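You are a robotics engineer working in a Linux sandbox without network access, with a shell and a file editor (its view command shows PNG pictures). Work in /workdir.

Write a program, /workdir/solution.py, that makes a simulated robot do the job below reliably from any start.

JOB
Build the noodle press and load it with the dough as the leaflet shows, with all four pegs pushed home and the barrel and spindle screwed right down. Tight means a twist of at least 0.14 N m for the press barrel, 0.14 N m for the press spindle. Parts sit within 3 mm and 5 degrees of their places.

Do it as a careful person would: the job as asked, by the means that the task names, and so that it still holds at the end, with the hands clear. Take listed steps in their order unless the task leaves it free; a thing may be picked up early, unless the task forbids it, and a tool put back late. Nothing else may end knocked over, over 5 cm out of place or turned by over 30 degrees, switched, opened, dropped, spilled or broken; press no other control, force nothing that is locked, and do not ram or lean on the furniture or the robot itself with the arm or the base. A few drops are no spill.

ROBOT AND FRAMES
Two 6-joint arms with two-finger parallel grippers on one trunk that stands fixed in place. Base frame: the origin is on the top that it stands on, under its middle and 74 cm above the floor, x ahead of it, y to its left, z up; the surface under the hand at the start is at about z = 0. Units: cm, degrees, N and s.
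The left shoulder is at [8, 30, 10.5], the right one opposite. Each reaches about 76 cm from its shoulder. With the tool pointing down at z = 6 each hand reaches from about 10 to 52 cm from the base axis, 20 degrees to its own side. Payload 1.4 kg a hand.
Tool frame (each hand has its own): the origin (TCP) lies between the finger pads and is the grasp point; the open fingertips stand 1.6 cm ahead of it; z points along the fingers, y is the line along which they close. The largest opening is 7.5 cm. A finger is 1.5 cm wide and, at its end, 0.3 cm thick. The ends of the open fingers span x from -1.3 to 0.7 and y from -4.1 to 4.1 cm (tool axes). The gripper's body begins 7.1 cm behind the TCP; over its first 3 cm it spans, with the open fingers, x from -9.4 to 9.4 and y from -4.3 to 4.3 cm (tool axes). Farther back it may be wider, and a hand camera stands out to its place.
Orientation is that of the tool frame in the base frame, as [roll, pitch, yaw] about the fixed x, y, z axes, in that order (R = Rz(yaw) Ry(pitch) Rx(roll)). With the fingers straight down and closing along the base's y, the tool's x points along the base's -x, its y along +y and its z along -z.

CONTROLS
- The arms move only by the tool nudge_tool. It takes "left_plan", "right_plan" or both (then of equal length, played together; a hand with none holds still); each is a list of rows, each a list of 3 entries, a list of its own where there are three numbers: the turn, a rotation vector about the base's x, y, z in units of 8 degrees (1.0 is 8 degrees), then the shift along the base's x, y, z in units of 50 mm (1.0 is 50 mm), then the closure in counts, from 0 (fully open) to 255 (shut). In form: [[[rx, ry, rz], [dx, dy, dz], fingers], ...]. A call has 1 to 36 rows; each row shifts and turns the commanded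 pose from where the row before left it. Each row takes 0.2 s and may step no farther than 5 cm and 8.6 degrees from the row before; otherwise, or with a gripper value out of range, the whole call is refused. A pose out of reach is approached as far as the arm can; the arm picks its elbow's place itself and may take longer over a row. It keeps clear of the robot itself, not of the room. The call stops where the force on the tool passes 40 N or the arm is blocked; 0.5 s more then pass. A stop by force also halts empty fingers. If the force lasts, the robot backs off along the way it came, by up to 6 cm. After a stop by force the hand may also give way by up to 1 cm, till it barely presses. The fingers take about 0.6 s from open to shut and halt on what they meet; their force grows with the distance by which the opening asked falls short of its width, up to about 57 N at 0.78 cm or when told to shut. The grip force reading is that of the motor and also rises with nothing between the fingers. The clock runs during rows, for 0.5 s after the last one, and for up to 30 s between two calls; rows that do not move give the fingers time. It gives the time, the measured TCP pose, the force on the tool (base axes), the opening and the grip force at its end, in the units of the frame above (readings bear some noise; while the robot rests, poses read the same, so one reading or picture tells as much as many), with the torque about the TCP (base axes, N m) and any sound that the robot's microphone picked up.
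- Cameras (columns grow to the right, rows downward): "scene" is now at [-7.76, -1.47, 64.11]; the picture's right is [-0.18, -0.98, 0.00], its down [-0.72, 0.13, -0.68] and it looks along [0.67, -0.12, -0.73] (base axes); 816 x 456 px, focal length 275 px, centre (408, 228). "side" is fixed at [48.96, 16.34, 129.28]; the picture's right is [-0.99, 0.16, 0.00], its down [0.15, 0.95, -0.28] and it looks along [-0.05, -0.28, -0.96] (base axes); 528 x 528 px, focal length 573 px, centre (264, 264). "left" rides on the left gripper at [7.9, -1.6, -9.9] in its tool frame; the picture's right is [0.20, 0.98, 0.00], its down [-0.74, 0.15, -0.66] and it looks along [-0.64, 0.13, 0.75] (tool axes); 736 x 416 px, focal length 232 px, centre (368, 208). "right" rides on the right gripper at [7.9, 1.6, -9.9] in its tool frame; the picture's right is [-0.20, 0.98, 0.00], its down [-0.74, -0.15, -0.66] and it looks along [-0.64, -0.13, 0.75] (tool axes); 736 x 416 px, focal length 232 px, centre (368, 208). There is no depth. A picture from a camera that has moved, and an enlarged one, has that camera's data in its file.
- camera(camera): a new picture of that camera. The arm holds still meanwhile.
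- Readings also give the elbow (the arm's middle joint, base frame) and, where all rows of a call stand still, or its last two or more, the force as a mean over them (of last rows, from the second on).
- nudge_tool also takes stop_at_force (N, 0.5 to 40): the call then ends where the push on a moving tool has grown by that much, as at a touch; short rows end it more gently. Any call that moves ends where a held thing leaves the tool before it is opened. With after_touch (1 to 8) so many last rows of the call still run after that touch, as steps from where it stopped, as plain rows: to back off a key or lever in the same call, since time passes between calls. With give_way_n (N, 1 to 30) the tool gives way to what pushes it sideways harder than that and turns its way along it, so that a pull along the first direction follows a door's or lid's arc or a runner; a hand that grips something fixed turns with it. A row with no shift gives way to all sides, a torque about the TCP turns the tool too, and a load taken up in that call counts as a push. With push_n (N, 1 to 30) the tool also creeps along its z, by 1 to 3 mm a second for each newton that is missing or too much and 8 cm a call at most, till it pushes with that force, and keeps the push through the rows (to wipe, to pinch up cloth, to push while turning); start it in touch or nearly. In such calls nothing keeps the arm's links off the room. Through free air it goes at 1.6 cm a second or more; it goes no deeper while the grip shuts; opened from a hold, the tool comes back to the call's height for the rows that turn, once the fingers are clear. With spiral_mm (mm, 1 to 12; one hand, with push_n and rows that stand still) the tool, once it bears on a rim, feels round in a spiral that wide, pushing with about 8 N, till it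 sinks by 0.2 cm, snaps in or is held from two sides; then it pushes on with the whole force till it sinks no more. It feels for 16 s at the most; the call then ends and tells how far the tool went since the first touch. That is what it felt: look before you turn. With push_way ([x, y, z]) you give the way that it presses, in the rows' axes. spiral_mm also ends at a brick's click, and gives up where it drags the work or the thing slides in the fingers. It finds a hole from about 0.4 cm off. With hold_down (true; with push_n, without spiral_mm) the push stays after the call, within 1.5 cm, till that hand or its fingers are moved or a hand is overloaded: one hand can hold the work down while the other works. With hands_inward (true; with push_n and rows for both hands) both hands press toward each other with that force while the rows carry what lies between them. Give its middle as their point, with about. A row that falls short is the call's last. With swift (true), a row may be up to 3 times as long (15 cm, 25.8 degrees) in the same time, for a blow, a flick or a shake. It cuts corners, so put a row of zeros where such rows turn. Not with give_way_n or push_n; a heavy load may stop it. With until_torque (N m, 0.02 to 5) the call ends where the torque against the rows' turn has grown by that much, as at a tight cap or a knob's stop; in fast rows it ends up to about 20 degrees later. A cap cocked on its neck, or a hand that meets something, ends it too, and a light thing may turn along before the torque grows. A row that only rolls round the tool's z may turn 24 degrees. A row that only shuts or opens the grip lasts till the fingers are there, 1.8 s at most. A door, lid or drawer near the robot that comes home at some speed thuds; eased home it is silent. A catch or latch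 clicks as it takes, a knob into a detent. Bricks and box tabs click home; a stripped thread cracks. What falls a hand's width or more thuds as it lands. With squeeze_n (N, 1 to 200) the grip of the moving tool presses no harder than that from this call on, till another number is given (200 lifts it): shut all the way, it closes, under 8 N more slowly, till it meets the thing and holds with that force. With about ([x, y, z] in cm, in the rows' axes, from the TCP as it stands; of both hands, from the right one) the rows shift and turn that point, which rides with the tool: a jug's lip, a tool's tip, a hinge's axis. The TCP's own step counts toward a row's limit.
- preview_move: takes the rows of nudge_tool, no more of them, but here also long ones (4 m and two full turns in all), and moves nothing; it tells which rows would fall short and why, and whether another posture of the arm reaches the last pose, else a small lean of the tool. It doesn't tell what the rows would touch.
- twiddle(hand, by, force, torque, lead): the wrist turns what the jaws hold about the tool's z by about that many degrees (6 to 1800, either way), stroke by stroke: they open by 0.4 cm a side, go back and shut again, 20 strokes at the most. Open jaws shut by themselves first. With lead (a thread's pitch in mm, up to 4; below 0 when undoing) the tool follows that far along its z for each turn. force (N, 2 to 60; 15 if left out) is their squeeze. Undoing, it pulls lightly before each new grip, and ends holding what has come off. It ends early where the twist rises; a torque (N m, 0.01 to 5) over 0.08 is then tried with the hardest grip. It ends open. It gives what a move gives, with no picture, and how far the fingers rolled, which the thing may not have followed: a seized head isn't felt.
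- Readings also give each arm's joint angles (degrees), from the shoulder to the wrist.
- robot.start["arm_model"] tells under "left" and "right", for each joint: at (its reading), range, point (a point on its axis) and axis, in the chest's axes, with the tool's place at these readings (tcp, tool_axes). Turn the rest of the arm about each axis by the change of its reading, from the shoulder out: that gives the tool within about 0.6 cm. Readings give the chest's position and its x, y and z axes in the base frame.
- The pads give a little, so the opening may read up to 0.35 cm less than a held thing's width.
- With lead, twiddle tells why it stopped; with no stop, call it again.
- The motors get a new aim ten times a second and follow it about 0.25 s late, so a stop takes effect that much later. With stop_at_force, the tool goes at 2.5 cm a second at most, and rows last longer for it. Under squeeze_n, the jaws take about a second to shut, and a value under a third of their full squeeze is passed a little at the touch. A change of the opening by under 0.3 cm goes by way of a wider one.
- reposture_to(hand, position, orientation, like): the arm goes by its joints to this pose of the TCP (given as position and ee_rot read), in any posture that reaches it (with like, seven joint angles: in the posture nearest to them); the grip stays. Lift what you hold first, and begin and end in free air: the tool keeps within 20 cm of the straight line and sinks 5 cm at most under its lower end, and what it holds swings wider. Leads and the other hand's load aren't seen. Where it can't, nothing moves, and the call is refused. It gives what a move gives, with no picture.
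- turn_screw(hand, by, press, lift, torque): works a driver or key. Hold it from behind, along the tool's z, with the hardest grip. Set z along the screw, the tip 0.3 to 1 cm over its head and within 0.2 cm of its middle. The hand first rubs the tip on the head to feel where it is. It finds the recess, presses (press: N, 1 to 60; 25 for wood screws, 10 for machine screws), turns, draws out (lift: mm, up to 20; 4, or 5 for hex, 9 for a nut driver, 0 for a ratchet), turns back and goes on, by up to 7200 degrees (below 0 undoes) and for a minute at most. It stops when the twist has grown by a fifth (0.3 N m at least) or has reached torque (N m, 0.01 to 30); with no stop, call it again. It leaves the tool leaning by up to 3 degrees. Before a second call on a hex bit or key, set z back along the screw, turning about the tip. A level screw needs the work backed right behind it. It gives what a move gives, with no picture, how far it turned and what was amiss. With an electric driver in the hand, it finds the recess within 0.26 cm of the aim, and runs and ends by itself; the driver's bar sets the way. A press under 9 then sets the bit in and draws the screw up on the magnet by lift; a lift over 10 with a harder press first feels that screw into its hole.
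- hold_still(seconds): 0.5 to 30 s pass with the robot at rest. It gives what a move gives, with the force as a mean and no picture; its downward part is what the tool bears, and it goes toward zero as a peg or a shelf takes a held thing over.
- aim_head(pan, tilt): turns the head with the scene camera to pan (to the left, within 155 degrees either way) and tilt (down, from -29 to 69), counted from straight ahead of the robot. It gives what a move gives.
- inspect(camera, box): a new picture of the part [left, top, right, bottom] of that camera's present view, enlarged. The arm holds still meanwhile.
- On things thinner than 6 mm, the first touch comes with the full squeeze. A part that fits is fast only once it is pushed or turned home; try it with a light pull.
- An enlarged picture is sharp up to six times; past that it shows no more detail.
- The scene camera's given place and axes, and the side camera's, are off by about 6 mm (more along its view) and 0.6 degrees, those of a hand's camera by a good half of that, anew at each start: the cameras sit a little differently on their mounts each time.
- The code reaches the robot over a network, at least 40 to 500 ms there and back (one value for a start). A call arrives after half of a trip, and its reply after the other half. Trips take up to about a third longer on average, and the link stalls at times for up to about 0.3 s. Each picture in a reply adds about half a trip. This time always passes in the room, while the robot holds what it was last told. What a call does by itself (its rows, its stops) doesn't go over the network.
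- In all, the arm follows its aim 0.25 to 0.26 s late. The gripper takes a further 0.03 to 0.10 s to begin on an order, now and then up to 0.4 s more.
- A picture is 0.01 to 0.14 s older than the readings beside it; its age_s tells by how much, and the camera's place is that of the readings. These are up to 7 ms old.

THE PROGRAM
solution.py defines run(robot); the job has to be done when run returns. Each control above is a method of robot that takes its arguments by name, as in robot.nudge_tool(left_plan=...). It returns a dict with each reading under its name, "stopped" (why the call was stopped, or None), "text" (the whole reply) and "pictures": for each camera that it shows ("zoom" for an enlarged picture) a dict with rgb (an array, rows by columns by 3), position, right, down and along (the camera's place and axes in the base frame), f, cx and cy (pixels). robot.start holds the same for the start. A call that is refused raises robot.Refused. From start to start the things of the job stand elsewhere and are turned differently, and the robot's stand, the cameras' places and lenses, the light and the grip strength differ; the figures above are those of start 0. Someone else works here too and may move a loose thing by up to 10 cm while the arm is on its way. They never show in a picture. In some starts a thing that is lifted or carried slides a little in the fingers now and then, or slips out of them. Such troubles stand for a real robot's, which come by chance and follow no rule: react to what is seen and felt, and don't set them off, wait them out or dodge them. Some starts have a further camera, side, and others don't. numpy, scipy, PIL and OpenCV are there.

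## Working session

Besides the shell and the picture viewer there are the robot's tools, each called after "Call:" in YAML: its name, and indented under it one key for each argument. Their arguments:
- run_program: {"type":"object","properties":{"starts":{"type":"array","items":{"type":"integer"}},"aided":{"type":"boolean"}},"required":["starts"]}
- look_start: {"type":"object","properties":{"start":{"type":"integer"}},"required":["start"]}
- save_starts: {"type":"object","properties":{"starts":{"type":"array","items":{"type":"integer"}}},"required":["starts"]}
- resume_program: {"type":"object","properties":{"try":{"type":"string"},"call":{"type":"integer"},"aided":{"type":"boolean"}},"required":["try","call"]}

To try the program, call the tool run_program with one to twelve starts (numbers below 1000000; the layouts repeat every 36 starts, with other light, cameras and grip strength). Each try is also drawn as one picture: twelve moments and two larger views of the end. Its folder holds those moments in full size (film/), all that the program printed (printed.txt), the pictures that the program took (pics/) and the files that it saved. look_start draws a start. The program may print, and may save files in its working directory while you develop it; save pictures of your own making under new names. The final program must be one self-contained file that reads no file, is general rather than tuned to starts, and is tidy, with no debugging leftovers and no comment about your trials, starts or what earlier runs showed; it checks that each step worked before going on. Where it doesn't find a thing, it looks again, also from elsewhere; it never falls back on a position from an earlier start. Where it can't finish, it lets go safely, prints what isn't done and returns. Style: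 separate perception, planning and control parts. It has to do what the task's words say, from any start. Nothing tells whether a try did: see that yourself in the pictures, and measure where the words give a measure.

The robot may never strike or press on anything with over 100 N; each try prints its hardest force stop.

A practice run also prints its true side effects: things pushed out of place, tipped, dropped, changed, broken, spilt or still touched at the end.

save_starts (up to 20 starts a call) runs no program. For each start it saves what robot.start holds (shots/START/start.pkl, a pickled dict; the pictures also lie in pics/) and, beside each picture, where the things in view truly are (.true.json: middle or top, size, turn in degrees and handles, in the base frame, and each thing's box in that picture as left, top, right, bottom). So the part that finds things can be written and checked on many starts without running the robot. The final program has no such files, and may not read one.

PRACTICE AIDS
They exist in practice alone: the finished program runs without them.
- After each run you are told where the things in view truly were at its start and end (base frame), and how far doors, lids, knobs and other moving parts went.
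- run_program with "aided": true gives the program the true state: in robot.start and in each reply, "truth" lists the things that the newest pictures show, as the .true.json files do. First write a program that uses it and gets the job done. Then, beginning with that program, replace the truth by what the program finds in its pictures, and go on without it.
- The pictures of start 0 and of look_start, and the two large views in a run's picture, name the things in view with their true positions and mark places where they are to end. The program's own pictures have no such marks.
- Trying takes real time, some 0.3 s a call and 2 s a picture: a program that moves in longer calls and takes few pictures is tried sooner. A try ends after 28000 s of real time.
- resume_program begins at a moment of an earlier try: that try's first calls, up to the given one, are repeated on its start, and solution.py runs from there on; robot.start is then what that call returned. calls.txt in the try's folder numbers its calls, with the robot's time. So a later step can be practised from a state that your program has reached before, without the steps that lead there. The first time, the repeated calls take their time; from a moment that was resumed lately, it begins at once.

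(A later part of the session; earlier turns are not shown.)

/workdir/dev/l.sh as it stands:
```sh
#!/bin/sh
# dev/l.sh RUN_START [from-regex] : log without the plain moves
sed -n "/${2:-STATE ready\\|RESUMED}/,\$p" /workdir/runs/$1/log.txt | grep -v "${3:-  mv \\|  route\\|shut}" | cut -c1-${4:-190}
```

```bash
cd /workdir; cat src/60_* src/70_*
```

```text
# ======================================================================
# Control: one arm
# ======================================================================

class Mishap(Exception):
    """Something went otherwise than planned; a new look and another try may mend it."""

    def __init__(self, text, suspect=None):
        super().__init__(text)
        self.suspect = suspect      # a thing that isn't where it was thought to be


class Arm:
    """Moves an arm to true poses, making up for the lag of its joints."""
    ROW = np.array([3.8, 6.5, 12.0])      # cm, degrees of the tool and degrees of a joint in a row at full pace
    GIVE = np.array([0.72, 0.72, 0.72, 5.7, 5.7, 5.7])      # degrees that a joint gives for each N m

    def __init__(self, robot, side):
        self.robot, self.side, self.model = robot, side, ArmModel(side)
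        self.linkage = self.model.linkage
        self.q = None
        self.read(robot.start)
        self.command = self.linkage.tool(self.q)
        self.aim = self.q                   # the posture last asked for
        self.sense = np.zeros(6)            # the way that each joint last turned
        self.friction = np.array([0.22, 0.3, 0.25, 0.4, 0.27, 0.27])
        self.trim = np.zeros(6)
        self.fingers = 0
        self.held = None                    # a thing whose pose is given in the tool's frame
        self.grip = None
        self.fingers_seen = False

    def read(self, reply):
        roll, pitch, yaw = reply[self.side + '_ee_rot']
        q = self.linkage.solve(shift(reply[self.side + '_position']) @ rot_z(yaw) @ rot_y(pitch) @ rot_x(roll))
        if not np.isfinite(q).all():
            q = np.delete(reply[self.side + '_joint angles'], 2)
        if self.q is not None:
            self.model.travel(self.q, q)
        self.q, self.opening = q, reply[self.side + '_opening']

    @property
    def tool(self):
        return self.model.tool(self.q)

    def carry(self, thing):
        self.held = thing
        self.model.load = thing.kind.weight if thing else 0.0

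    def load_points(self):
        return apply(self.held.T, self.held.kind.skin) if self.held else None

    def droop(self, q):
        return self.GIVE * (self.linkage.gravity(q, self.model.load) - self.linkage.gravity(q, 0.0))

    def send(self, commands, **options):
        """Plays commanded poses, one to a row."""
        for k in range(0, len(commands), 36):
            some = commands[k:k + 36]
            steps = step_between(np.r_[self.command[None], some[:-1]], some)
            rows = [[(step[:3] / (8 * RAD)).tolist(), (step[3:] / 5).tolist(), self.fingers] for step in steps]
            reply = self.robot.nudge_tool(**{self.side + '_plan': rows}, **options)
            self.read(reply)
            self.command = some[-1]
            lost = self.held and (self.opening < self.grip.width - 1.0 or 'left the tool' in (reply['stopped'] or ''))
            if lost:
                self.carry(None)
            if reply['stopped']:
                self.aim, self.trim, self.sense = self.q, np.zeros(6), np.zeros(6)
                self.command = self.linkage.tool(self.q - self.droop(self.q))
            if lost or reply['stopped']:
                raise Mishap(reply['stopped'] or 'the part has left the fingers')

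    def timed(self, postures, pace):
        """Postures for rows along a chain of postures, starting and ending gently."""
        fine = np.concatenate([np.linspace(a, b, int(np.abs(b - a).max() / 2) + 1, endpoint=False)
                               for a, b in zip(postures, postures[1:])] + [postures[-1:]])
        tools = self.linkage.tool(fine)
        steps = step_between(tools[:-1], tools[1:])
        sizes = np.c_[np.linalg.norm(steps[:, 3:], axis=1), np.linalg.norm(steps[:, :3], axis=1) / RAD,
                      np.abs(np.diff(fine, axis=0)).max(1)]
        clock = np.r_[0, np.cumsum((sizes / self.ROW).max(1) / pace + 1e-9)]
        for count in itertools.count(1):
            speeds = np.minimum(1, np.minimum(np.arange(1, count + 1), np.arange(count, 0, -1)) / 3.5)
            if speeds.sum() >= clock[-1]:
                times = np.cumsum(speeds) * clock[-1] / speeds.sum()
                return np.stack([np.interp(times, clock, column) for column in fine.T], 1)

    def follow(self, postures, pace=1.0, free=True, **options):
        """Goes through postures. free says that the move ends touching nothing, so that its lag tells something."""
        start = self.aim
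        rows = self.timed(np.r_[start[None], postures], pace)
        lags, anchor = [], start
        for q in rows:
            turned = np.abs(q - anchor) > 0.07
            self.sense = np.where(turned, np.sign(q - anchor), self.sense)
            anchor = np.where(turned, q, anchor)
            lags.append(self.friction * self.sense + self.trim * np.exp(-(length(q - start) / 25) ** 2))
        self.trim = lags[-1] - self.friction * self.sense
        self.aim = rows[-1]
        commands = self.linkage.tool(rows + lags - self.droop(rows))
        self.send(self.within_rows(np.r_[commands, commands[-1:]]), **options)
        if free:
            miss, far = self.aim - self.q, np.abs(self.aim - start) > 2
            lesson = np.clip(0.2 * miss * self.sense, -0.06, 0.06) * far
            self.friction = np.clip(self.friction + lesson, 0.08, 0.9)
            unexplained = miss - np.clip(0.5 * miss, -0.2, 0.2)
            self.trim = np.clip(self.trim + unexplained - lesson * self.sense, -3, 3)

    def within_rows(self, commands):
        """The commands, with poses put between those that lie too far apart for one row."""
        chain = np.r_[self.command[None], commands]
        steps = step_between(chain[:-1], chain[1:])
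        counts = np.maximum(np.linalg.norm(steps[:, 3:], axis=1) / 4.9, np.linalg.norm(steps[:, :3], axis=1) / RAD / 8.4)
        return np.concatenate([moved(T, np.outer(np.arange(1, n + 1) / n, step))
                               for T, step, n in zip(chain, steps, counts.astype(int) + 1)])

    def trace(self, poses, pace=0.4, free=True, **options):
        """Moves the tool through true poses."""
        postures = self.model.solve(poses)
        if np.any(self.linkage.margin(postures) < -3):
            raise Mishap('a pose is out of reach')
        self.follow(postures, pace, free, **options)

    def slide(self, T, pace=0.4, free=True, **options):
        """Moves the tool straight to a true pose."""
        self.trace(straight(self.model.tool(self.aim), T), pace, free, **options)

    def shake_loose(self):
        """Rocks the joints less and less, which leaves them in the middle of their friction's play."""
        swing = np.outer((1, -0.8, 0.6, -0.45, 0.3, -0.15, 0, 0), (2 * self.friction + 0.2) * (1, 1, -1, 1, 1, 1))
        self.sense = np.zeros(6)
        self.send(self.linkage.tool(self.aim + self.trim - self.droop(self.aim) + swing))
        self.trim = np.clip(self.trim + 0.8 * (self.aim - self.q), -3, 3)

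    def settle(self, T, tolerance=0.1, tries=3):
        """Slides to a pose in free air, and corrects what the joints' friction leaves over."""
        self.slide(T)
        for _ in range(tries):
            if self.off(T) < tolerance:
                break
            self.shake_loose()

    def off(self, T):
        """How far the fingers, and what they hold, are from where they would be with the tool at T."""
        points = np.array([(0, -3, 1), (0, 3, 1)])
        if self.held:
            points = np.r_[points, apply(self.held.T, self.held.shape.vertices())]
        return np.linalg.norm(apply(self.tool, points) - apply(T, points), axis=1).max()

    def set_opening(self, opening):
        """The fingers take this opening during the next move."""
        self.fingers = int(round(255 * (1 - min(opening, OPEN) / OPEN)))

    def open(self, opening):
        self.set_opening(opening)
        self.send(np.array([self.command] * 2))

    def shut(self, squeeze):
        self.fingers = 255
        for _ in range(4):
            before = self.opening
            self.send(np.array([self.command] * 3), squeeze_n=squeeze)
            if squeeze > 8 or abs(self.opening - before) < 0.05:
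                break


# ======================================================================
# Control: taking, carrying and setting down
# ======================================================================

class Hands:
    """The skills that move parts about the table."""

    def __init__(self, robot):
        self.robot, self.world = robot, World()
        self.arms = [Arm(robot, 'left'), Arm(robot, 'right')]
        self.eyes = Eyes(robot, self.world, self.arms)
        self.planner = Planner(self.world, self.arms)

    def fold_arms(self):
        """Draws both arms in and up, out of the scene camera's way, before anything is known of the table."""
        for arm in self.arms:
            heading = arm.q[0]
            arm.set_opening(OPEN)
            for posture in ([heading, -18, 85, 80, 90, 0], np.r_[heading, FOLDED], Planner.PARK):
                arm.follow(np.array([posture]))

    def travel(self, arm, goal, opening=None):
        """Goes to a posture by a free way; the other arm makes room first."""
        for other in self.arms:
            if other is not arm:
                self.park(other)
        self.go(arm, goal, opening)

    def room(self, arm):
        other = self.other(arm)
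        return Room(arm.model, self.world.bodies() + [(arm_shape(other.model, other.q), ORIGIN)])

    def go(self, arm, goal, opening=None):
        way = self.room(arm).route(arm.aim, goal, max(arm.opening, opening or 0), arm.load_points())
        if opening:
            arm.set_opening(opening)
        arm.follow(way[1:], 0.7 if arm.held else 1.0)

    def other(self, arm):
        return self.arms[1 - self.arms.index(arm)]

    @staticmethod
    def is_parked(arm):
        return np.abs(arm.aim - Planner.PARK).max() < 2

    def park(self, arm):
        if not self.is_parked(arm):
            self.go(arm, Planner.PARK)

    def calibrate(self, arm):
        """Lets the hand camera see the table from several postures, to learn the arm's errors."""
        tray = self.world.one(FRAME_TRAY if arm.side == 'left' else FITTINGS_TRAY)
        base = self.world.one(BASE) or tray
        good = 0
        for target, variant in ((tray, 0), (tray, 1), (base, 2), (base, 1), (tray, 2), (base, 0), (tray, 3)):
            for posture in self.planner.viewpoints(arm, target.centre, variant)[:1]:
                self.travel(arm, posture, OPEN)
                if not arm.fingers_seen:
                    arm.fingers_seen = self.eyes.calibrate_fingers(arm)
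                good += self.eyes.look(arm)
            if good == 4:
                return
        if good < 2:
            raise Stuck('the %s hand camera does not show the things on the table' % arm.side)

    def search(self, spots, blind):
        """Searches with the hands' cameras while parts are missing, first where the scene camera is blind."""
        worth = np.where(blind, 1.0, 0.06)
        options = self.world.missing() and [(arm, q, self.eyes.near_sight(arm, q, spots))
                                            for arm in self.arms for q in self.planner.lookouts(arm)]
        for _ in range(16):
            if not self.world.missing() or not options:
                return
            gains = [worth @ shown * (0.7 if self.is_parked(arm) else 1.0) for arm, _, shown in options]
            arm, q, shown = options.pop(int(np.argmax(gains)))
            worth[shown] *= 0.15
            try:
                self.travel(arm, q, OPEN)
            except Stuck:
                continue
            self.eyes.search_near(arm)

    def take_stock(self, suspect=None):
        """Gets both hands empty and out of the way, and looks where everything is."""
        for arm in self.arms:
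            if not self.is_parked(arm):
                self.planner.shunned.append(arm.tool)
                arm.slide(self.room(arm).way_out(arm.tool, arm.opening, arm.load_points()))
            if arm.held:
                self.put_down(arm, self.planner.spot_for(arm))
        for arm in self.arms:
            self.park(arm)
        if suspect in self.world.things:
            self.world.things.remove(suspect)
        self.search(*self.eyes.review_table())

    def approach(self, arm, part, hold):
        """Brings the open hand before a part and looks at it; gives the hold as it is now."""
        opening = opening_for(hold.grip.width)
        self.travel(arm, arm.model.solve(hold.back), opening)
        for _ in range(3):
            before = part.T
            if not self.eyes.look(arm, part, apply(part.T, part.shape.vertices()) if part.kind.bulk < 12 else None):
                raise Mishap('the %s is not where it was' % part.kind.name, part)
            motion = part.T @ inverse(before)
            hold = hold._replace(tool=motion @ hold.tool, back=motion @ hold.back, part=motion @ hold.part)
            move, turn = distance_between(arm.tool, hold.back)
            if move > 1.5 or turn > 12:
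                raise Mishap('the %s is not as it was' % part.kind.name)
            if move < 0.6 and turn < 4:
                break
            arm.slide(hold.back)
        return hold

    def pick(self, arm, part, hold):
        kind, hold = part.kind, self.approach(arm, part, hold)
        way_in = step_between(hold.tool, hold.back)
        arm.settle(moved(hold.tool, way_in * 0.4), 0.15, 2)
        arm.slide(moved(hold.tool, way_in * 0.03), 0.2)
        if arm.off(hold.tool) > 0.3:
            arm.slide(moved(hold.tool, way_in * 0.03), 0.2)
        if kind is BASE:      # its ring is so low that the fingertips have to rest on the board
            arm.slide(shift(-0.4 * UP) @ hold.tool, 0.1, False)
        arm.shut(kind.squeeze)
        if not -0.55 < arm.opening - hold.grip.width < 0.35:
            gripped = arm.opening
            arm.open(opening_for(max(gripped, hold.grip.width)))
            arm.slide(hold.back)
            raise Mishap('the fingers shut to %.1f cm on the %s' % (gripped, kind.name))
        planned = inverse(hold.grip.pose)
        off = step_between(planned, inverse(arm.tool) @ hold.part) * [0, 1, 0, 1, 0, 1]
        self.world.things.remove(part)
        part.T, arm.grip = moved(planned, off), hold.grip
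        arm.carry(part)
        arm.slide(shift(lift_for(kind) * UP) @ hold.tool, 0.15 if kind is BASE else 0.3)

    def present_grip(self, arm):
        return [arm.grip._replace(pose=inverse(arm.held.T))]

    def put_down(self, arm, T):
        """Sets the held part on the table at T."""
        part = arm.held
        hold, = self.planner.on_table(arm, part, T, [arm.grip])
        if np.isinf(hold.cost):
            raise Mishap('the %s cannot be set down there' % part.kind.name)
        above = shift(lift_for(part.kind) * UP) @ hold.part
        self.travel(arm, arm.model.solve(above @ inverse(part.T)))
        if not self.eyes.look(arm):
            raise Mishap('the %s is not seen in the hand' % part.kind.name)
        tool = hold.part @ inverse(part.T)
        arm.settle(shift(0.8 * UP) @ tool, 0.3, 2)
        arm.slide(shift(-0.12 * UP) @ tool, 0.15, False)
        self.release(arm, tool @ inverse(hold.tool) @ hold.back, FINGER_GAP)
        part.T = hold.part
        self.world.things.append(part)

    def release(self, arm, back, gap):
        """Lets the surface take the held part's weight, opens, and backs off."""
        arm.carry(None)
        arm.follow(arm.aim[None], 0.2, False)
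        arm.open(opening_for(arm.grip.width, gap))
        arm.slide(back)

    def make(self, move):
        self.pick(move.arm, move.part, move.take)
        if move.put is not None:
            self.put_down(move.arm, move.put)
```

```bash
cd /workdir; cat src/80_* dev/harness.py dev/off.py dev/k.py
```

```text
# ======================================================================
# Control: building the press
# ======================================================================

class Fitting:
    """A held part on its way into a seat; distances count from the seat, along the entry."""

    def __init__(self, arm, press, seat, hold):
        self.arm, self.press, self.seat, self.part = arm, press, seat, arm.held
        self.place = shift(-seat.drop * seat.entry) @ inverse(press.T) @ hold.part
        self.back = hold.back @ inverse(hold.tool)
        self.standoff = seat.travel + STANDOFF

    @property
    def entry(self):
        return self.press.T[:3, :3] @ self.seat.entry

    def part_at(self, distance):
        return self.press.T @ shift(distance * self.seat.entry) @ self.place

    def tool_at(self, distance):
        return self.part_at(distance) @ inverse(self.part.T)

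    def distance(self):
        return ((self.arm.tool @ self.part.T)[:3, 3] - self.part_at(0)[:3, 3]) @ self.entry

    def focus(self):
        """Points round the spot where part and press meet."""
        corners = self.part.shape.vertices()
        depth = corners @ self.place[:3, :3].T @ self.seat.entry
        nose = corners[depth < depth.min() + 2.9]
        return np.concatenate([apply(self.part_at(distance), nose) for distance in (self.standoff, self.standoff - 3)])


class Builder(Hands):
    """The skills that put the parts together."""

    @property
    def press(self):
        return self.world.one(BASE)

    def carry_base(self, move):
        """Carries the base level and just over the table, since its ring gives little to hold."""
        arm, base, way = move.arm, move.part, move.put
        start = base.T
        self.pick(arm, base, move.take)
        tools = way @ inverse(start) @ move.take.part @ inverse(base.T)
        arm.trace(shift(HOVER * UP) @ tools, 0.25)
        arm.slide(shift(0.6 * UP) @ tools[-1], 0.15)
        arm.slide(shift(-0.1 * UP) @ tools[-1], 0.1, False)
        self.release(arm, shift(BACK_OFF * UP) @ tools[-1], FINGER_GAP)
        base.T = way[-1]
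        self.world.things.append(base)
        if not self.eyes.look(arm, base):
            raise Mishap('the base is not where it was set down', base)

    def place_base(self):
        """Brings the base to the site, where both arms reach round it."""
        for _ in range(12):
            way = self.planner.way_for_base()
            move, turn = distance_between(way[0], way[-1])
            arrived = move < 1.5 and turn < 6
            obstacles = self.planner.in_the_way(way[:1] if arrived else way)
            if obstacles:
                self.make(self.planner.move_off_site(obstacles[0]))
            elif arrived:
                self.planner.site = self.press.T
                return
            else:
                self.carry_base(self.planner.move_along(way))
        raise Mishap('the base does not get to its site')

    def take_for(self, seat):
        """Takes a part so that it can go into this seat; gives the arm that holds it."""
        for _ in range(4):
            move = self.planner.move_to_seat(seat)
            self.make(move)
            if move.arm.held:
                return move.arm
        raise Mishap('the %s was not got into the hand' % seat.name)

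    def line_up(self, fitting):
        """Looks and corrects till the part waits right before its seat."""
        arm, seat = fitting.arm, fitting.seat
        for _ in range(4):
            if seat.kind is POST:      # its foot is outside the hand camera's view
                seen = self.eyes.look(arm) and self.eyes.look_from_head(arm, self.press, fitting.focus())
            else:
                seen = self.eyes.look(arm, self.press, fitting.focus())
                self.compare(arm, fitting)
            if not seen:
                raise Mishap('the %s and its place are not both in sight' % seat.name)
            if arm.off(fitting.tool_at(fitting.distance())) < 0.35:
                break
            arm.settle(fitting.tool_at(fitting.standoff), 0.25)
        arm.settle(fitting.tool_at(seat.travel + 0.45), 0.11, 4)

    def compare(self, arm, fitting):
        pass

    def wiggle(self, fitting, distance):
        """Circles a little with the part while it is pushed toward a distance."""
        across = unit(np.cross(fitting.entry, fitting.press.T[:3, 1]))
        angles = np.arange(0, 721, 30)
        offsets = apply(turned_about((0, 0, 0), fitting.entry, angles), [across])[:, 0]
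        radii = 0.6 * np.sin(angles / 4 * RAD)
        fitting.arm.trace(shift(offsets * radii[:, None]) @ fitting.tool_at(distance), 0.12, False)

    def push_in(self, fitting):
        """Brings the part from the standoff to where it is let go; tells whether it got there."""
        arm, seat = fitting.arm, fitting.seat
        stops = [d for d in np.arange(seat.travel - 1, seat.drop + 0.6, -3.0)] + [seat.drop - 0.3 * (seat.drop == 0)]
        for stop in stops:
            arm.slide(fitting.tool_at(stop), 0.12 if stop in (stops[0], stops[-1]) else 0.25, False)
            if fitting.distance() > max(stop, seat.drop) + 0.35:
                self.wiggle(fitting, max(stop - 0.3, fitting.distance() - 1.0))
                arm.slide(fitting.tool_at(stop), 0.12, False)
                if fitting.distance() > max(stop, seat.drop) + 0.35:
                    return False
        return True

    def insert(self, arm, seat):
        """Brings the held part into its seat, and keeps hold of it."""
        hold, = self.planner.at_seat(arm, seat, self.present_grip(arm))
        if np.isinf(hold.cost):
            raise Mishap('the %s cannot be fitted as it is held' % seat.name)
        fitting = Fitting(arm, self.press, seat, hold)
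        self.travel(arm, arm.model.solve(fitting.tool_at(fitting.standoff)))
        for _ in range(3):
            self.line_up(fitting)
            if self.push_in(fitting):
                return fitting
            arm.slide(fitting.tool_at(fitting.standoff), 0.25)
        raise Mishap('the %s does not go in' % seat.name)

    def let_go(self, fitting):
        arm, seat = fitting.arm, fitting.seat
        tool = fitting.tool_at(max(fitting.distance(), seat.drop))
        arm.slide(tool, 0.15, False)
        self.release(arm, fitting.back @ tool, 0.5)

    def seat_error(self, arm, seat, T):
        """Looks at a part that is thought to be at T on the press; gives where it is, or None."""
        part = Thing(seat.kind, self.press.T @ T)
        self.world.set_seat(seat, T)
        views = self.eyes.hand_views(arm, apply(part.T, part.shape.vertices()) if part.kind.bulk < 12 else None)
        self.eyes.place_camera(arm, views, [self.press])
        self.world.set_seat(seat, None)
        self.eyes.measure(self.press, views, spread((0.1, 0.1, 1), (0.2, 0.2, 0.1)), spread((0.1, 0.1, 2), (0.4, 0.4, 0.1)))
        part.T = self.press.T @ T
        quality = self.eyes.measure(part, views, spread(2, 0.2), spread(5, 0.6))
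        self.eyes.views = views
        return quality, inverse(self.press.T) @ part.T


class Job(Builder):
    TRIES = 7

    def insist(self, step, *details):
        """Does a step; after a mishap it takes stock and tries again."""
        self.planner.shunned, trouble = [], None
        for _ in range(self.TRIES):
            try:
                if trouble:
                    self.take_stock(getattr(trouble, 'suspect', None))
                return step(*details)
            except (Mishap, Stuck) as error:
                trouble = error
                self.note(error)
        raise Stuck(str(trouble))

    def note(self, error):
        pass

    def get_ready(self):
        self.fold_arms()
        self.robot.aim_head(pan=0, tilt=55)
        spots, blind = self.eyes.map_table(self.eyes.survey())
        for arm in self.arms:
            self.calibrate(arm)
        self.search(spots, blind)
        self.planner.choose_site()

    def fit_part(self, seat):
        arm = self.take_for(seat)
        fitting = self.insert(arm, seat)
        self.let_go(fitting)
        place = shift(seat.drop * seat.entry * (seat.kind is PEG)) @ fitting.place
        self.seat_error(arm, seat, place)
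        self.world.set_seat(seat, place)


# ---- dev harness ----
import pickle as _pk, time as _tm, os as _os, traceback as _tb, builtins as _bi
np.set_printoptions(precision=2,suppress=True,linewidth=220)
cv2.setNumThreads(1)
_LOG=open('log.txt','w'); _T0=_tm.time(); _ST=dict(calls=0,time=0,last=None,pic=0)
def log(*a): _LOG.write('#%d t%.0f '%(_ST['calls'],_ST['time'])+' '.join(('%.2f'%x if isinstance(x,(float,np.floating)) else str(x)) for x in a)+'\n'); _LOG.flush()
def ps(T): return '(%.2f %.2f %.2f y%.1f t%.1f)'%(*T[:3,3],yaw_of(T),tilt_of(T))
def dv(A,B): s=step_between(A,B); return '[%.2f %.2f %.2f | %.1f %.1f %.1f]'%(*s[3:],*(s[:3]/RAD))
class Rob:
    def __init__(s,r): s.r=r; s.start=r.start; s.Refused=r.Refused; _ST['last']=r.start; _ST['time']=r.start['time']
    def __getattr__(s,n):
        def f(**k):
            out=getattr(s.r,n)(**k); _ST['calls']+=1
            if 'time' in out: _ST['time']=out['time']
            if 'left_position' in out: _ST['last']=out
            if out.get('truth'): _ST['truth']=out['truth']
            if out.get('stopped'): log('STOPPED',out['stopped'])
            snd=[l for l in out.get('text','').split('\n') if 'sound' in l.lower() or 'hear' in l.lower()]
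            if snd: log('SOUND',snd)
            return out
        return f
def wrapm(cls,name,after=None,before=None):
    f=getattr(cls,name)
    def g(self,*a,**k):
        if before: before(self,*a,**k)
        t=_tm.process_time(); r=f(self,*a,**k)
        if after: after(self,r,_tm.process_time()-t,*a,**k)
        return r
    setattr(cls,name,g)
def _fl(self,r,dt,postures,pace=1.0,free=True,**k):
    L=_ST['last']; log('   mv',self.side[0],'free' if free else 'CONT',ps(self.tool),'miss',dv(self.model.tool(self.aim),self.tool),'F',L[self.side+'_wrist_force'],'M',L[self.side+'_wrist_torque'],'op %.2f'%self.opening,k or '')
wrapm(Arm,'follow',_fl)
wrapm(Arm,'shut',lambda s,r,dt,*a: log('   shut',s.side,a,s.opening,_ST['last'][s.side+'_finger_force']))
_FITS=[]; _fit0=fit
def fit(sights,*a,**k):
    r=_fit0(sights,*a,**k); _FITS.extend(sights); del _FITS[:-300]; return r
def overlay(name,views):
    ims=[]
    for v in views:
        im=v.rgb.copy(); last={}
        for s in _FITS:
            if s.view.rgb is v.rgb and hasattr(s,'points'): last[(id(s.shape),)+tuple(np.round(s.pose.T[:2,3]/3))]=s
        for s in last.values():
            if len(s.points):
                for p,w in zip(s.view.project(apply(s.pose.T,s.points)),s.support): cv2.circle(im,(int(p[0]*16),int(p[1]*16)),8,(0,255,0) if w>.5 else (255,0,255),-1,cv2.LINE_AA,4)
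        ims.append(im)
    cv2.imwrite(name+'.jpg',np.concatenate(ims,1)[...,::-1],[cv2.IMWRITE_JPEG_QUALITY,92])
def _lb(self,arm,thing=None,*a,**k): _ST['b']=(arm.tool,thing.T if thing else None,arm.held.T if arm.held else None); _ST['q']=[]
def _la(self,r,dt,arm,thing=None,*a,**k):
    b=_ST['b']; n='k%04d'%_ST['calls']
    log('  LOOK',n,arm.side,r,'q',' '.join(_ST['q']),'tool',dv(b[0],arm.tool),(thing.kind.name+dv(b[1],thing.T)) if thing else '',('held '+dv(b[2],arm.held.T)) if arm.held and b[2] is not None else '','cpu %.1f'%dt)
    overlay(n,self.views)
wrapm(Eyes,'look',_la,_lb)
for _n in ('measure_held','place_camera','measure'):
    wrapm(Eyes,_n,(lambda n: lambda s,r,dt,*a,**k: _ST.setdefault('q',[]).append('%s=%.2f'%(n[-4:],r[0] if isinstance(r,tuple) else r)))(_n))
wrapm(Eyes,'calibrate_fingers',lambda s,r,dt,arm: log('  fingers',arm.side,r,dv(ArmModel(arm.side).mount,arm.model.mount)))
wrapm(Finder,'find',lambda s,r,dt,*a,**k: log('  FOUND',[(t.kind.name,ps(t.T)) for t in r] if len(r)<6 else len(r),'cpu %.1f'%dt))
def _mv(s,m,dt,*a): log(' PLAN',m.arm.side,m.part.kind.name,ps(m.part.T),'cost %.1f'%m.cost,'grip',[g is m.take.grip for g in m.part.kind.grips].index(True),'tool tilt %.0f head %.0f'%(180-tilt_of(m.take.tool),azimuth(-m.take.tool[:3,0]+m.take.tool[:3,2])),'put',ps(m.put) if m.put is not None else None,'cpu %.1f'%dt)
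wrapm(Planner,'next_move',_mv); wrapm(Planner,'move_off_site',_mv)
wrapm(Planner,'choose_site',lambda s,r,dt: log(' SITE',ps(s.site),'cpu %.1f'%dt))
wrapm(Room,'route',lambda s,r,dt,*a,**k: log('   route',len(r),'cpu %.1f'%dt) if len(r)>2 else None)
_KINDS={k.name:k for k in list(KIT)+[FRAME_TRAY,FITTINGS_TRAY]}
def dump(job,name):
    th=lambda t:(t.kind.name,t.T)
    d=dict(things=[th(t) for t in job.world.things],site=job.planner.site,scene=job.eyes.scene.T if job.eyes.scene else None,calls=_ST['calls'],seated=[(s.name,T) for s,T in job.world.seated.items()],
      arms=[dict({k:v for k,v in vars(a).items() if isinstance(v,(np.ndarray,int,float,bool))},model={k:v for k,v in vars(a.model).items() if k!='linkage'},held=th(a.held) if a.held else None,grip=tuple(a.grip) if a.grip else None) for a in job.arms])
    _pk.dump({n:(v.rgb.shape,v.f,v.centre) for n,v in job.eyes.lenses.items()},open('lenses.pkl','wb'))
    _pk.dump(d,open('st_%s.pkl'%name,'wb')); log('STATE',name,'real %.0f'%(_tm.time()-_T0))
def load(job,path):
    d=_pk.load(open(path,'rb')); mk=lambda t:Thing(_KINDS[t[0]],t[1])
    job.world.things[:]=[mk(t) for t in d['things']]; job.planner.site=d['site']; job.eyes.scene=Estimate(d['scene']); _ST['calls']=d['calls']
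    for n,T in d['seated']: job.world.set_seat([s for s in LEAFLET_ORDER if s.name==n][0],T)
    S0=_pk.load(open(_os.path.dirname(path)+'/lenses.pkl','rb')) if _os.path.exists(_os.path.dirname(path)+'/lenses.pkl') else {}
    for n,(sh,f,c) in S0.items(): job.eyes.lenses[n]=View(dict(rgb=np.zeros(sh,np.uint8),f=f,cx=c[0]+.5,cy=c[1]+.5),None)
    for a,x in zip(job.arms,d['arms']):
        vars(a.model).update(x.pop('model')); h=x.pop('held'); g=x.pop('grip'); vars(a).update(x); a.held=mk(h) if h else None; a.grip=Grip(*g) if g else None; pass
def resume(job):
    "finds the saved state whose arm postures are those of robot.start"
    import glob
    if job.robot.start['time']<1: return None
    start=_os.getcwd().split('_start')[-1].split('_')[0]; best=[]
    for f in glob.glob('/workdir/runs/*_start%s*/st_*.pkl'%start):
        d=_pk.load(open(f,'rb')); best.append((round(sum(np.abs(a.q-x['q']).max() for a,x in zip(job.arms,d['arms'])),1),f))
    e,f=min(best); load(job,f); log('RESUMED',f,e); return f.split('st_')[-1][:-4]
wrapm(Job,'note',lambda s,r,dt,e: log('MISHAP',type(e).__name__,e,' < '.join(f.name for f in _tb.extract_tb(e.__traceback__)[::-1] if f.name!='g')))
wrapm(Finder,'review',lambda s,r,dt: log('  REVIEW missing',[k.name for k in s.world.missing()],'cpu %.1f'%dt) or cv2.imwrite('v%04d.jpg'%_ST['calls'],s.view.rgb[...,::-1]))
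def _hb(self,arm,press,focus): _ST['hb']=arm.tool@arm.held.T
def _ha(self,r,dt,arm,press,focus):
    n='k%04d'%_ST['calls']; log('  HEAD',n,r,' '.join('%.2f'%s.quality() for s in _FITS[-2:]),'part',dv(_ST['hb'],arm.tool@arm.held.T),'cam',dv(self.scene.T,self.views[0].camera.T)); overlay(n,self.views)
wrapm(Eyes,'look_from_head',_ha,_hb)
def _cmp(self,arm,f):
    T=arm.held.T; self.eyes.look_from_head(arm,self.press,f.focus()); arm.held.T=T
Builder.compare=_cmp
wrapm(Arm,'shake_loose',lambda s,r,dt: log('   mv shake',dv(s.model.tool(s.aim),s.tool),'off %.2f'%s.off(s.model.tool(s.aim))))
def _se(s,r,dt,arm,seat,T): n='k%04d'%_ST['calls']; log('  CHECK',n,seat.name,'q',' '.join(_ST['q'][-3:]),dv(T,r[1])); overlay(n,s.eyes.views)
wrapm(Builder,'seat_error',_se)
wrapm(Builder,'push_in',lambda s,r,dt,f: log(' PUSHED',f.seat.name,r,'dist',f.distance()))
wrapm(Builder,'wiggle',lambda s,r,dt,f,d: log(' WIGGLE',f.seat.name,d,'dist',f.distance()))
wrapm(Planner,'move_along',lambda s,m,dt,way: log(' PLAN base',m.arm.side,'cost',m.cost,len(m.put),'of',len(way),'tilt %.0f'%(180-tilt_of(m.take.tool)),ps(way[0]),ps(way[-1]),'cpu %.1f'%dt))
# offline: job=offline('runs/012_start4','ready')
import os,pickle,sys,time,glob
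os.makedirs('/tmp/off',exist_ok=True); os.chdir('/tmp/off')
exec(''.join(open(f).read() for f in sorted(glob.glob('/workdir/src/*.py')))+open('/workdir/dev/harness.py').read())
_LOG=sys.stdout
class _R:
    start=pickle.load(open('/workdir/shots/0/start.pkl','rb')); Refused=Exception
def offline(run,name):
    job=Job(Rob(_R())); load(job,'/workdir/%s/st_%s.pkl'%(run,name)); job.planner.reserved=job.planner.site[None] if job.planner.site is not None else None; return job
import sys,cv2,numpy as np
run=sys.argv[1]; sc=1.0; ims=[]
for n in sys.argv[2:]:
    if n[0]=='x': sc=float(n[1:]); continue
    im=cv2.imread('/workdir/runs/%s/%s'%(run,('k%04d.jpg'%int(n)) if n.isdigit() else n)); ims.append(im)
w=max(i.shape[1] for i in ims); ims=[np.pad(i,((0,0),(0,w-i.shape[1]),(0,0))) for i in ims]
cv2.imwrite('/workdir/pics/a.jpg',cv2.resize(np.concatenate(ims),None,fx=sc,fy=sc,interpolation=cv2.INTER_AREA),[1,90])
```

View /workdir/pics/leaf.png

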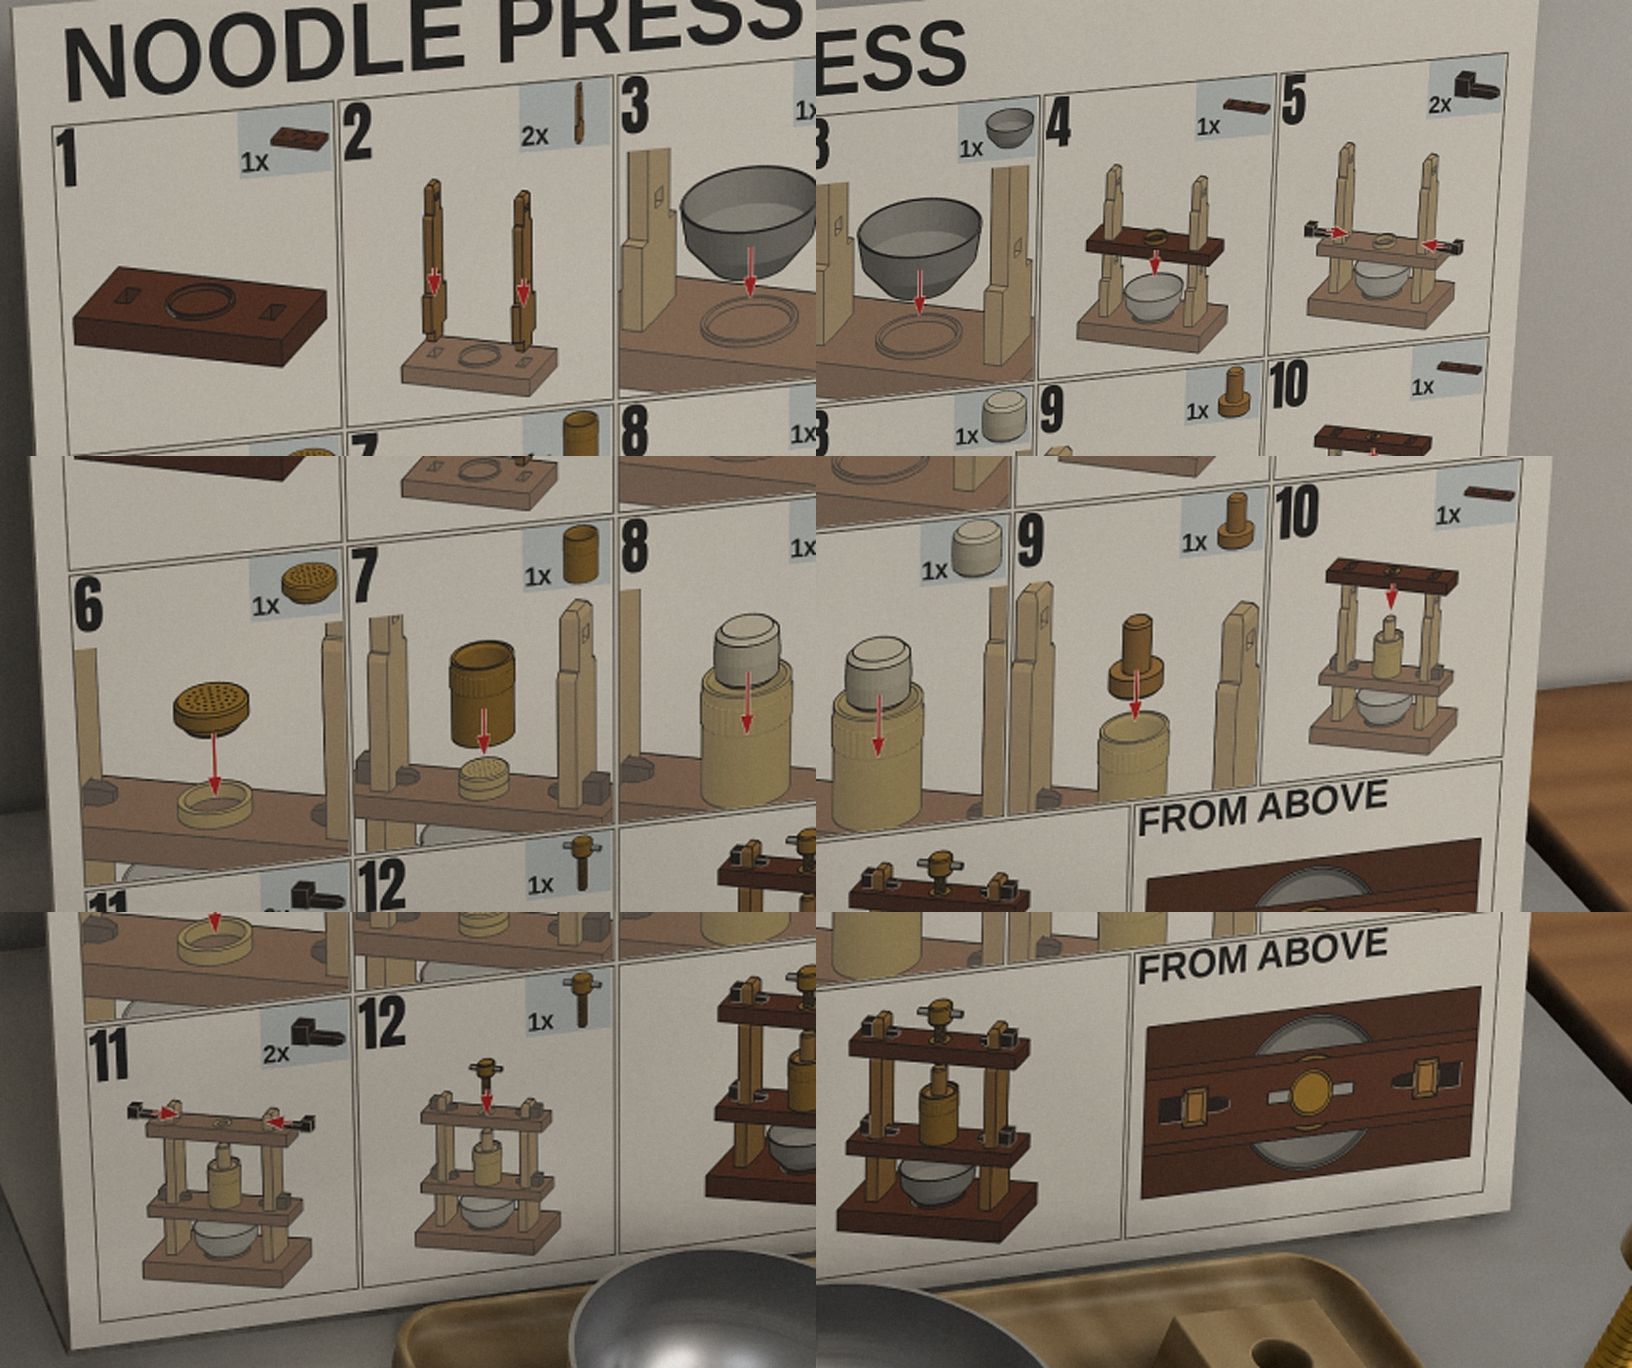

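```bash
cd /workdir; dev/l.sh 016_start4 "STATE base" | head -60; python dev/k.py 016_start4 72 146 x0.8
```

```text
#63 t145 STATE base real 143
#63 t145  PLAN left post (49.37 48.16 0.50 y89.1 t0.3) cost 0.6 grip 2 tool tilt 75 head -1 put None cpu 0.0
#65 t153   LOOK k0065 left True q mera=0.82 sure=0.83 tool [0.09 -0.07 -0.01 | -0.0 -0.0 0.0] post[-0.16 0.12 -0.01 | 0.0 0.0 0.3]  cpu 0.1
#71 t172   LOOK k0071 left True q held=0.84 mera=0.80 tool [0.06 -0.05 0.04 | -0.2 -0.1 -0.2]  held [-0.12 -0.07 0.36 | -0.1 -0.5 -0.3] cpu 0.1
#72 t172   HEAD k0072 False 0.85 0.00 part [0.00 0.00 0.00 | 0.0 0.0 0.0] cam [-0.00 -0.00 -0.00 | 0.0 0.0 -0.0]
#72 t172 MISHAP Mishap the first post and its place are not both in sight line_up < insert < fit_part < insist
#75 t180   LOOK k0075 left True q held=0.83 mera=0.62 tool [-0.03 -0.09 -0.04 | 0.0 0.1 -0.0]  held [-0.01 0.01 0.04 | 0.1 0.1 -0.0] cpu 0.1
#88 t195   REVIEW missing [] cpu 0.4
#88 t195   FOUND [] cpu 0.0
#88 t195  PLAN right post (41.00 -21.00 0.50 y-120.0 t0.0) cost 1.8 grip 7 tool tilt 90 head -30 put None cpu 0.0
#90 t204   LOOK k0090 right True q mera=0.78 sure=0.84 tool [0.06 0.14 -0.11 | 0.3 -0.3 0.2] post[-0.03 -0.13 -0.01 | -0.0 0.1 -0.5]  cpu 0.1
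#96 t216   LOOK k0096 right True q held=0.84 mera=0.00 tool [0.00 0.00 0.00 | 0.0 0.0 0.0]  held [-0.04 0.07 0.10 | 0.0 -0.2 0.2] cpu 0.0
#97 t216   HEAD k0097 False 0.85 0.00 part [0.00 0.00 0.00 | 0.0 0.0 0.0] cam [0.04 0.04 -0.05 | 0.0 0.0 0.0]
#97 t216 MISHAP Mishap the first post and its place are not both in sight line_up < insert < fit_part < insist
#100 t222   LOOK k0100 right True q held=0.86 mera=0.00 tool [0.00 0.00 0.00 | 0.0 0.0 0.0]  held [-0.01 0.01 0.06 | -0.1 -0.1 0.1] cpu 0.1
#113 t237   REVIEW missing [] cpu 0.4
#113 t237   FOUND [] cpu 0.0
#113 t237  PLAN left post (41.00 -21.00 0.50 y-100.0 t0.0) cost 2.8 grip 9 tool tilt 70 head -100 put None cpu 0.0
#115 t247   LOOK k0115 left True q mera=0.78 sure=0.83 tool [0.22 -0.11 0.08 | 0.1 -0.3 0.3] post[0.16 -0.04 0.04 | -0.1 -0.1 1.6]  cpu 0.1
#121 t259   LOOK k0121 left True q held=0.86 mera=0.82 tool [-0.07 -0.05 0.12 | 0.1 -0.1 -0.0]  held [-0.00 -0.06 -0.01 | 0.0 0.5 -0.4] cpu 0.1
#122 t259   HEAD k0122 True 0.84 0.74 part [-0.14 0.09 -0.06 | -0.5 0.4 -1.7] cam [0.08 -0.02 -0.13 | 0.1 0.0 0.0]
#124 t262   LOOK k0124 left True q held=0.84 mera=0.79 tool [0.04 -0.03 -0.01 | 0.1 -0.1 0.1]  held [-0.06 0.09 -0.00 | -1.1 0.9 -0.2] cpu 0.1
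#125 t262   HEAD k0125 True 0.84 0.78 part [-0.01 0.20 -0.05 | -0.9 0.1 -1.0] cam [0.08 -0.04 -0.13 | 0.1 0.0 0.0]
#129 t273  WIGGLE first post 0.89 dist 0.94
#131 t276  PUSHED first post True dist 0.01
#136 t283   CHECK k0136 first post q mera=0.82 sure=0.56 sure=0.85 [-0.02 -0.02 -0.04 | 0.1 0.7 2.8]
#136 t283 STATE s00 real 276
#136 t283  PLAN left post (49.18 39.17 0.50 y88.8 t0.3) cost 0.3 grip 2 tool tilt 75 head -1 put None cpu 0.0
#138 t289   LOOK k0138 left True q mera=0.78 sure=0.81 tool [0.04 0.01 -0.03 | -0.0 0.0 -0.0] post[0.00 0.15 0.01 | 0.1 -0.0 0.3]  cpu 0.1
#145 t305   LOOK k0145 left True q held=0.82 mera=0.80 tool [0.07 -0.01 -0.01 | -0.1 0.1 -0.0]  held [-0.15 -0.09 0.15 | -0.6 -1.5 -0.4] cpu 0.1
#146 t305   HEAD k0146 False 0.78 0.00 part [0.00 0.00 0.00 | 0.0 0.0 0.0] cam [0.04 -0.35 0.02 | 0.2 -0.0 -0.0]
#146 t305 MISHAP Mishap the second post and its place are not both in sight line_up < insert < fit_part < insist
#149 t313   LOOK k0149 left True q held=0.83 mera=0.54 tool [0.04 -0.00 -0.06 | 0.1 -0.1 0.1]  held [0.00 0.02 0.07 | 0.5 0.7 0.0] cpu 0.1
#162 t327   REVIEW missing [] cpu 0.3
#162 t327   FOUND [] cpu 0.0
#162 t327  PLAN left post (58.50 14.00 0.00 y-140.0 t0.0) cost 0.9 grip 3 tool tilt 90 head -50 put None cpu 0.0
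#164 t336   LOOK k0164 left True q mera=0.77 sure=0.79 tool [0.03 0.02 0.04 | 0.2 0.1 0.0] post[0.06 -0.20 0.01 | -0.2 -0.0 -0.3]  cpu 0.1
#172 t353   LOOK k0172 left True q held=0.81 mera=0.82 tool [-0.01 -0.02 -0.00 | 0.0 -0.1 0.1]  held [0.06 -0.07 -0.14 | -0.7 -0.5 -0.3] cpu 0.1
#173 t353   HEAD k0173 False 0.78 0.00 part [0.00 0.00 0.00 | 0.0 0.0 0.0] cam [0.04 -0.34 0.02 | 0.2 -0.0 -0.0]
#173 t353 MISHAP Mishap the second post and its place are not both in sight line_up < insert < fit_part < insist
#176 t361   LOOK k0176 left True q held=0.82 mera=0.00 tool [0.00 0.00 0.00 | 0.0 0.0 0.0]  held [-0.07 0.04 0.09 | 0.6 0.7 -0.0] cpu 0.1
#189 t375   REVIEW missing [] cpu 0.3
#189 t375   FOUND [] cpu 0.0
#189 t375  PLAN left post (58.50 14.00 0.00 y-140.0 t0.0) cost 2.8 grip 2 tool tilt 75 head -50 put None cpu 0.0
#191 t384   LOOK k0191 left True q mera=0.79 sure=0.89 tool [0.09 0.05 -0.01 | -0.0 0.2 0.2] post[0.29 -0.04 -0.01 | 0.1 -0.1 4.0]  cpu 0.1
#193 t386   LOOK k0193 left True q mera=0.74 sure=0.85 tool [0.04 0.02 0.01 | 0.2 -0.1 0.1] post[-0.19 -0.01 -0.01 | -0.2 0.1 -3.9]  cpu 0.1
#201 t405   LOOK k0201 left True q held=0.82 mera=0.80 tool [0.04 0.00 -0.06 | -0.1 0.1 -0.0]  held [-0.08 -0.08 0.04 | -1.0 -1.9 -0.4] cpu 0.1
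#202 t405   HEAD k0202 False 0.78 0.00 part [0.00 0.00 0.00 | 0.0 0.0 0.0] cam [0.05 -0.35 0.01 | 0.2 -0.0 -0.0]
#202 t405 MISHAP Mishap the second post and its place are not both in sight line_up < insert < fit_part < insist
#205 t413   LOOK k0205 left True q held=0.85 mera=0.00 tool [0.00 0.00 0.00 | 0.0 0.0 0.0]  held [0.02 0.02 0.03 | 0.4 0.6 0.1] cpu 0.1
#218 t427   REVIEW missing [] cpu 0.3
#218 t427   FOUND [] cpu 0.0
#218 t427  PLAN left post (58.50 14.00 0.00 y-140.0 t0.0) cost 3.4 grip 3 tool tilt 90 head -50 put None cpu 0.0
#220 t436   LOOK k0220 left True q mera=0.78 sure=0.80 tool [0.02 0.01 0.05 | 0.3 0.1 0.0] post[-0.03 0.01 0.01 | -0.2 -0.0 -0.1]  cpu 0.1
#228 t454   LOOK k0228 left True q held=0.80 mera=0.81 tool [-0.03 -0.02 0.01 | 0.0 -0.1 0.0]  held [0.03 -0.08 -0.10 | -0.8 -0.7 -0.3] cpu 0.1
#229 t454   HEAD k0229 False 0.78 0.00 part [0.00 0.00 0.00 | 0.0 0.0 0.0] cam [0.04 -0.35 0.02 | 0.2 -0.0 -0.0]
#229 t454 MISHAP Mishap the second post and its place are not both in sight line_up < insert < fit_part < insist
#232 t462   LOOK k0232 left True q held=0.85 mera=0.00 tool [0.00 0.00 0.00 | 0.0 0.0 0.0]  held [-0.05 0.04 0.06 | 0.6 0.8 -0.0] cpu 0.1
#245 t476   REVIEW missing [] cpu 0.3
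#245 t476   FOUND [] cpu 0.0
```

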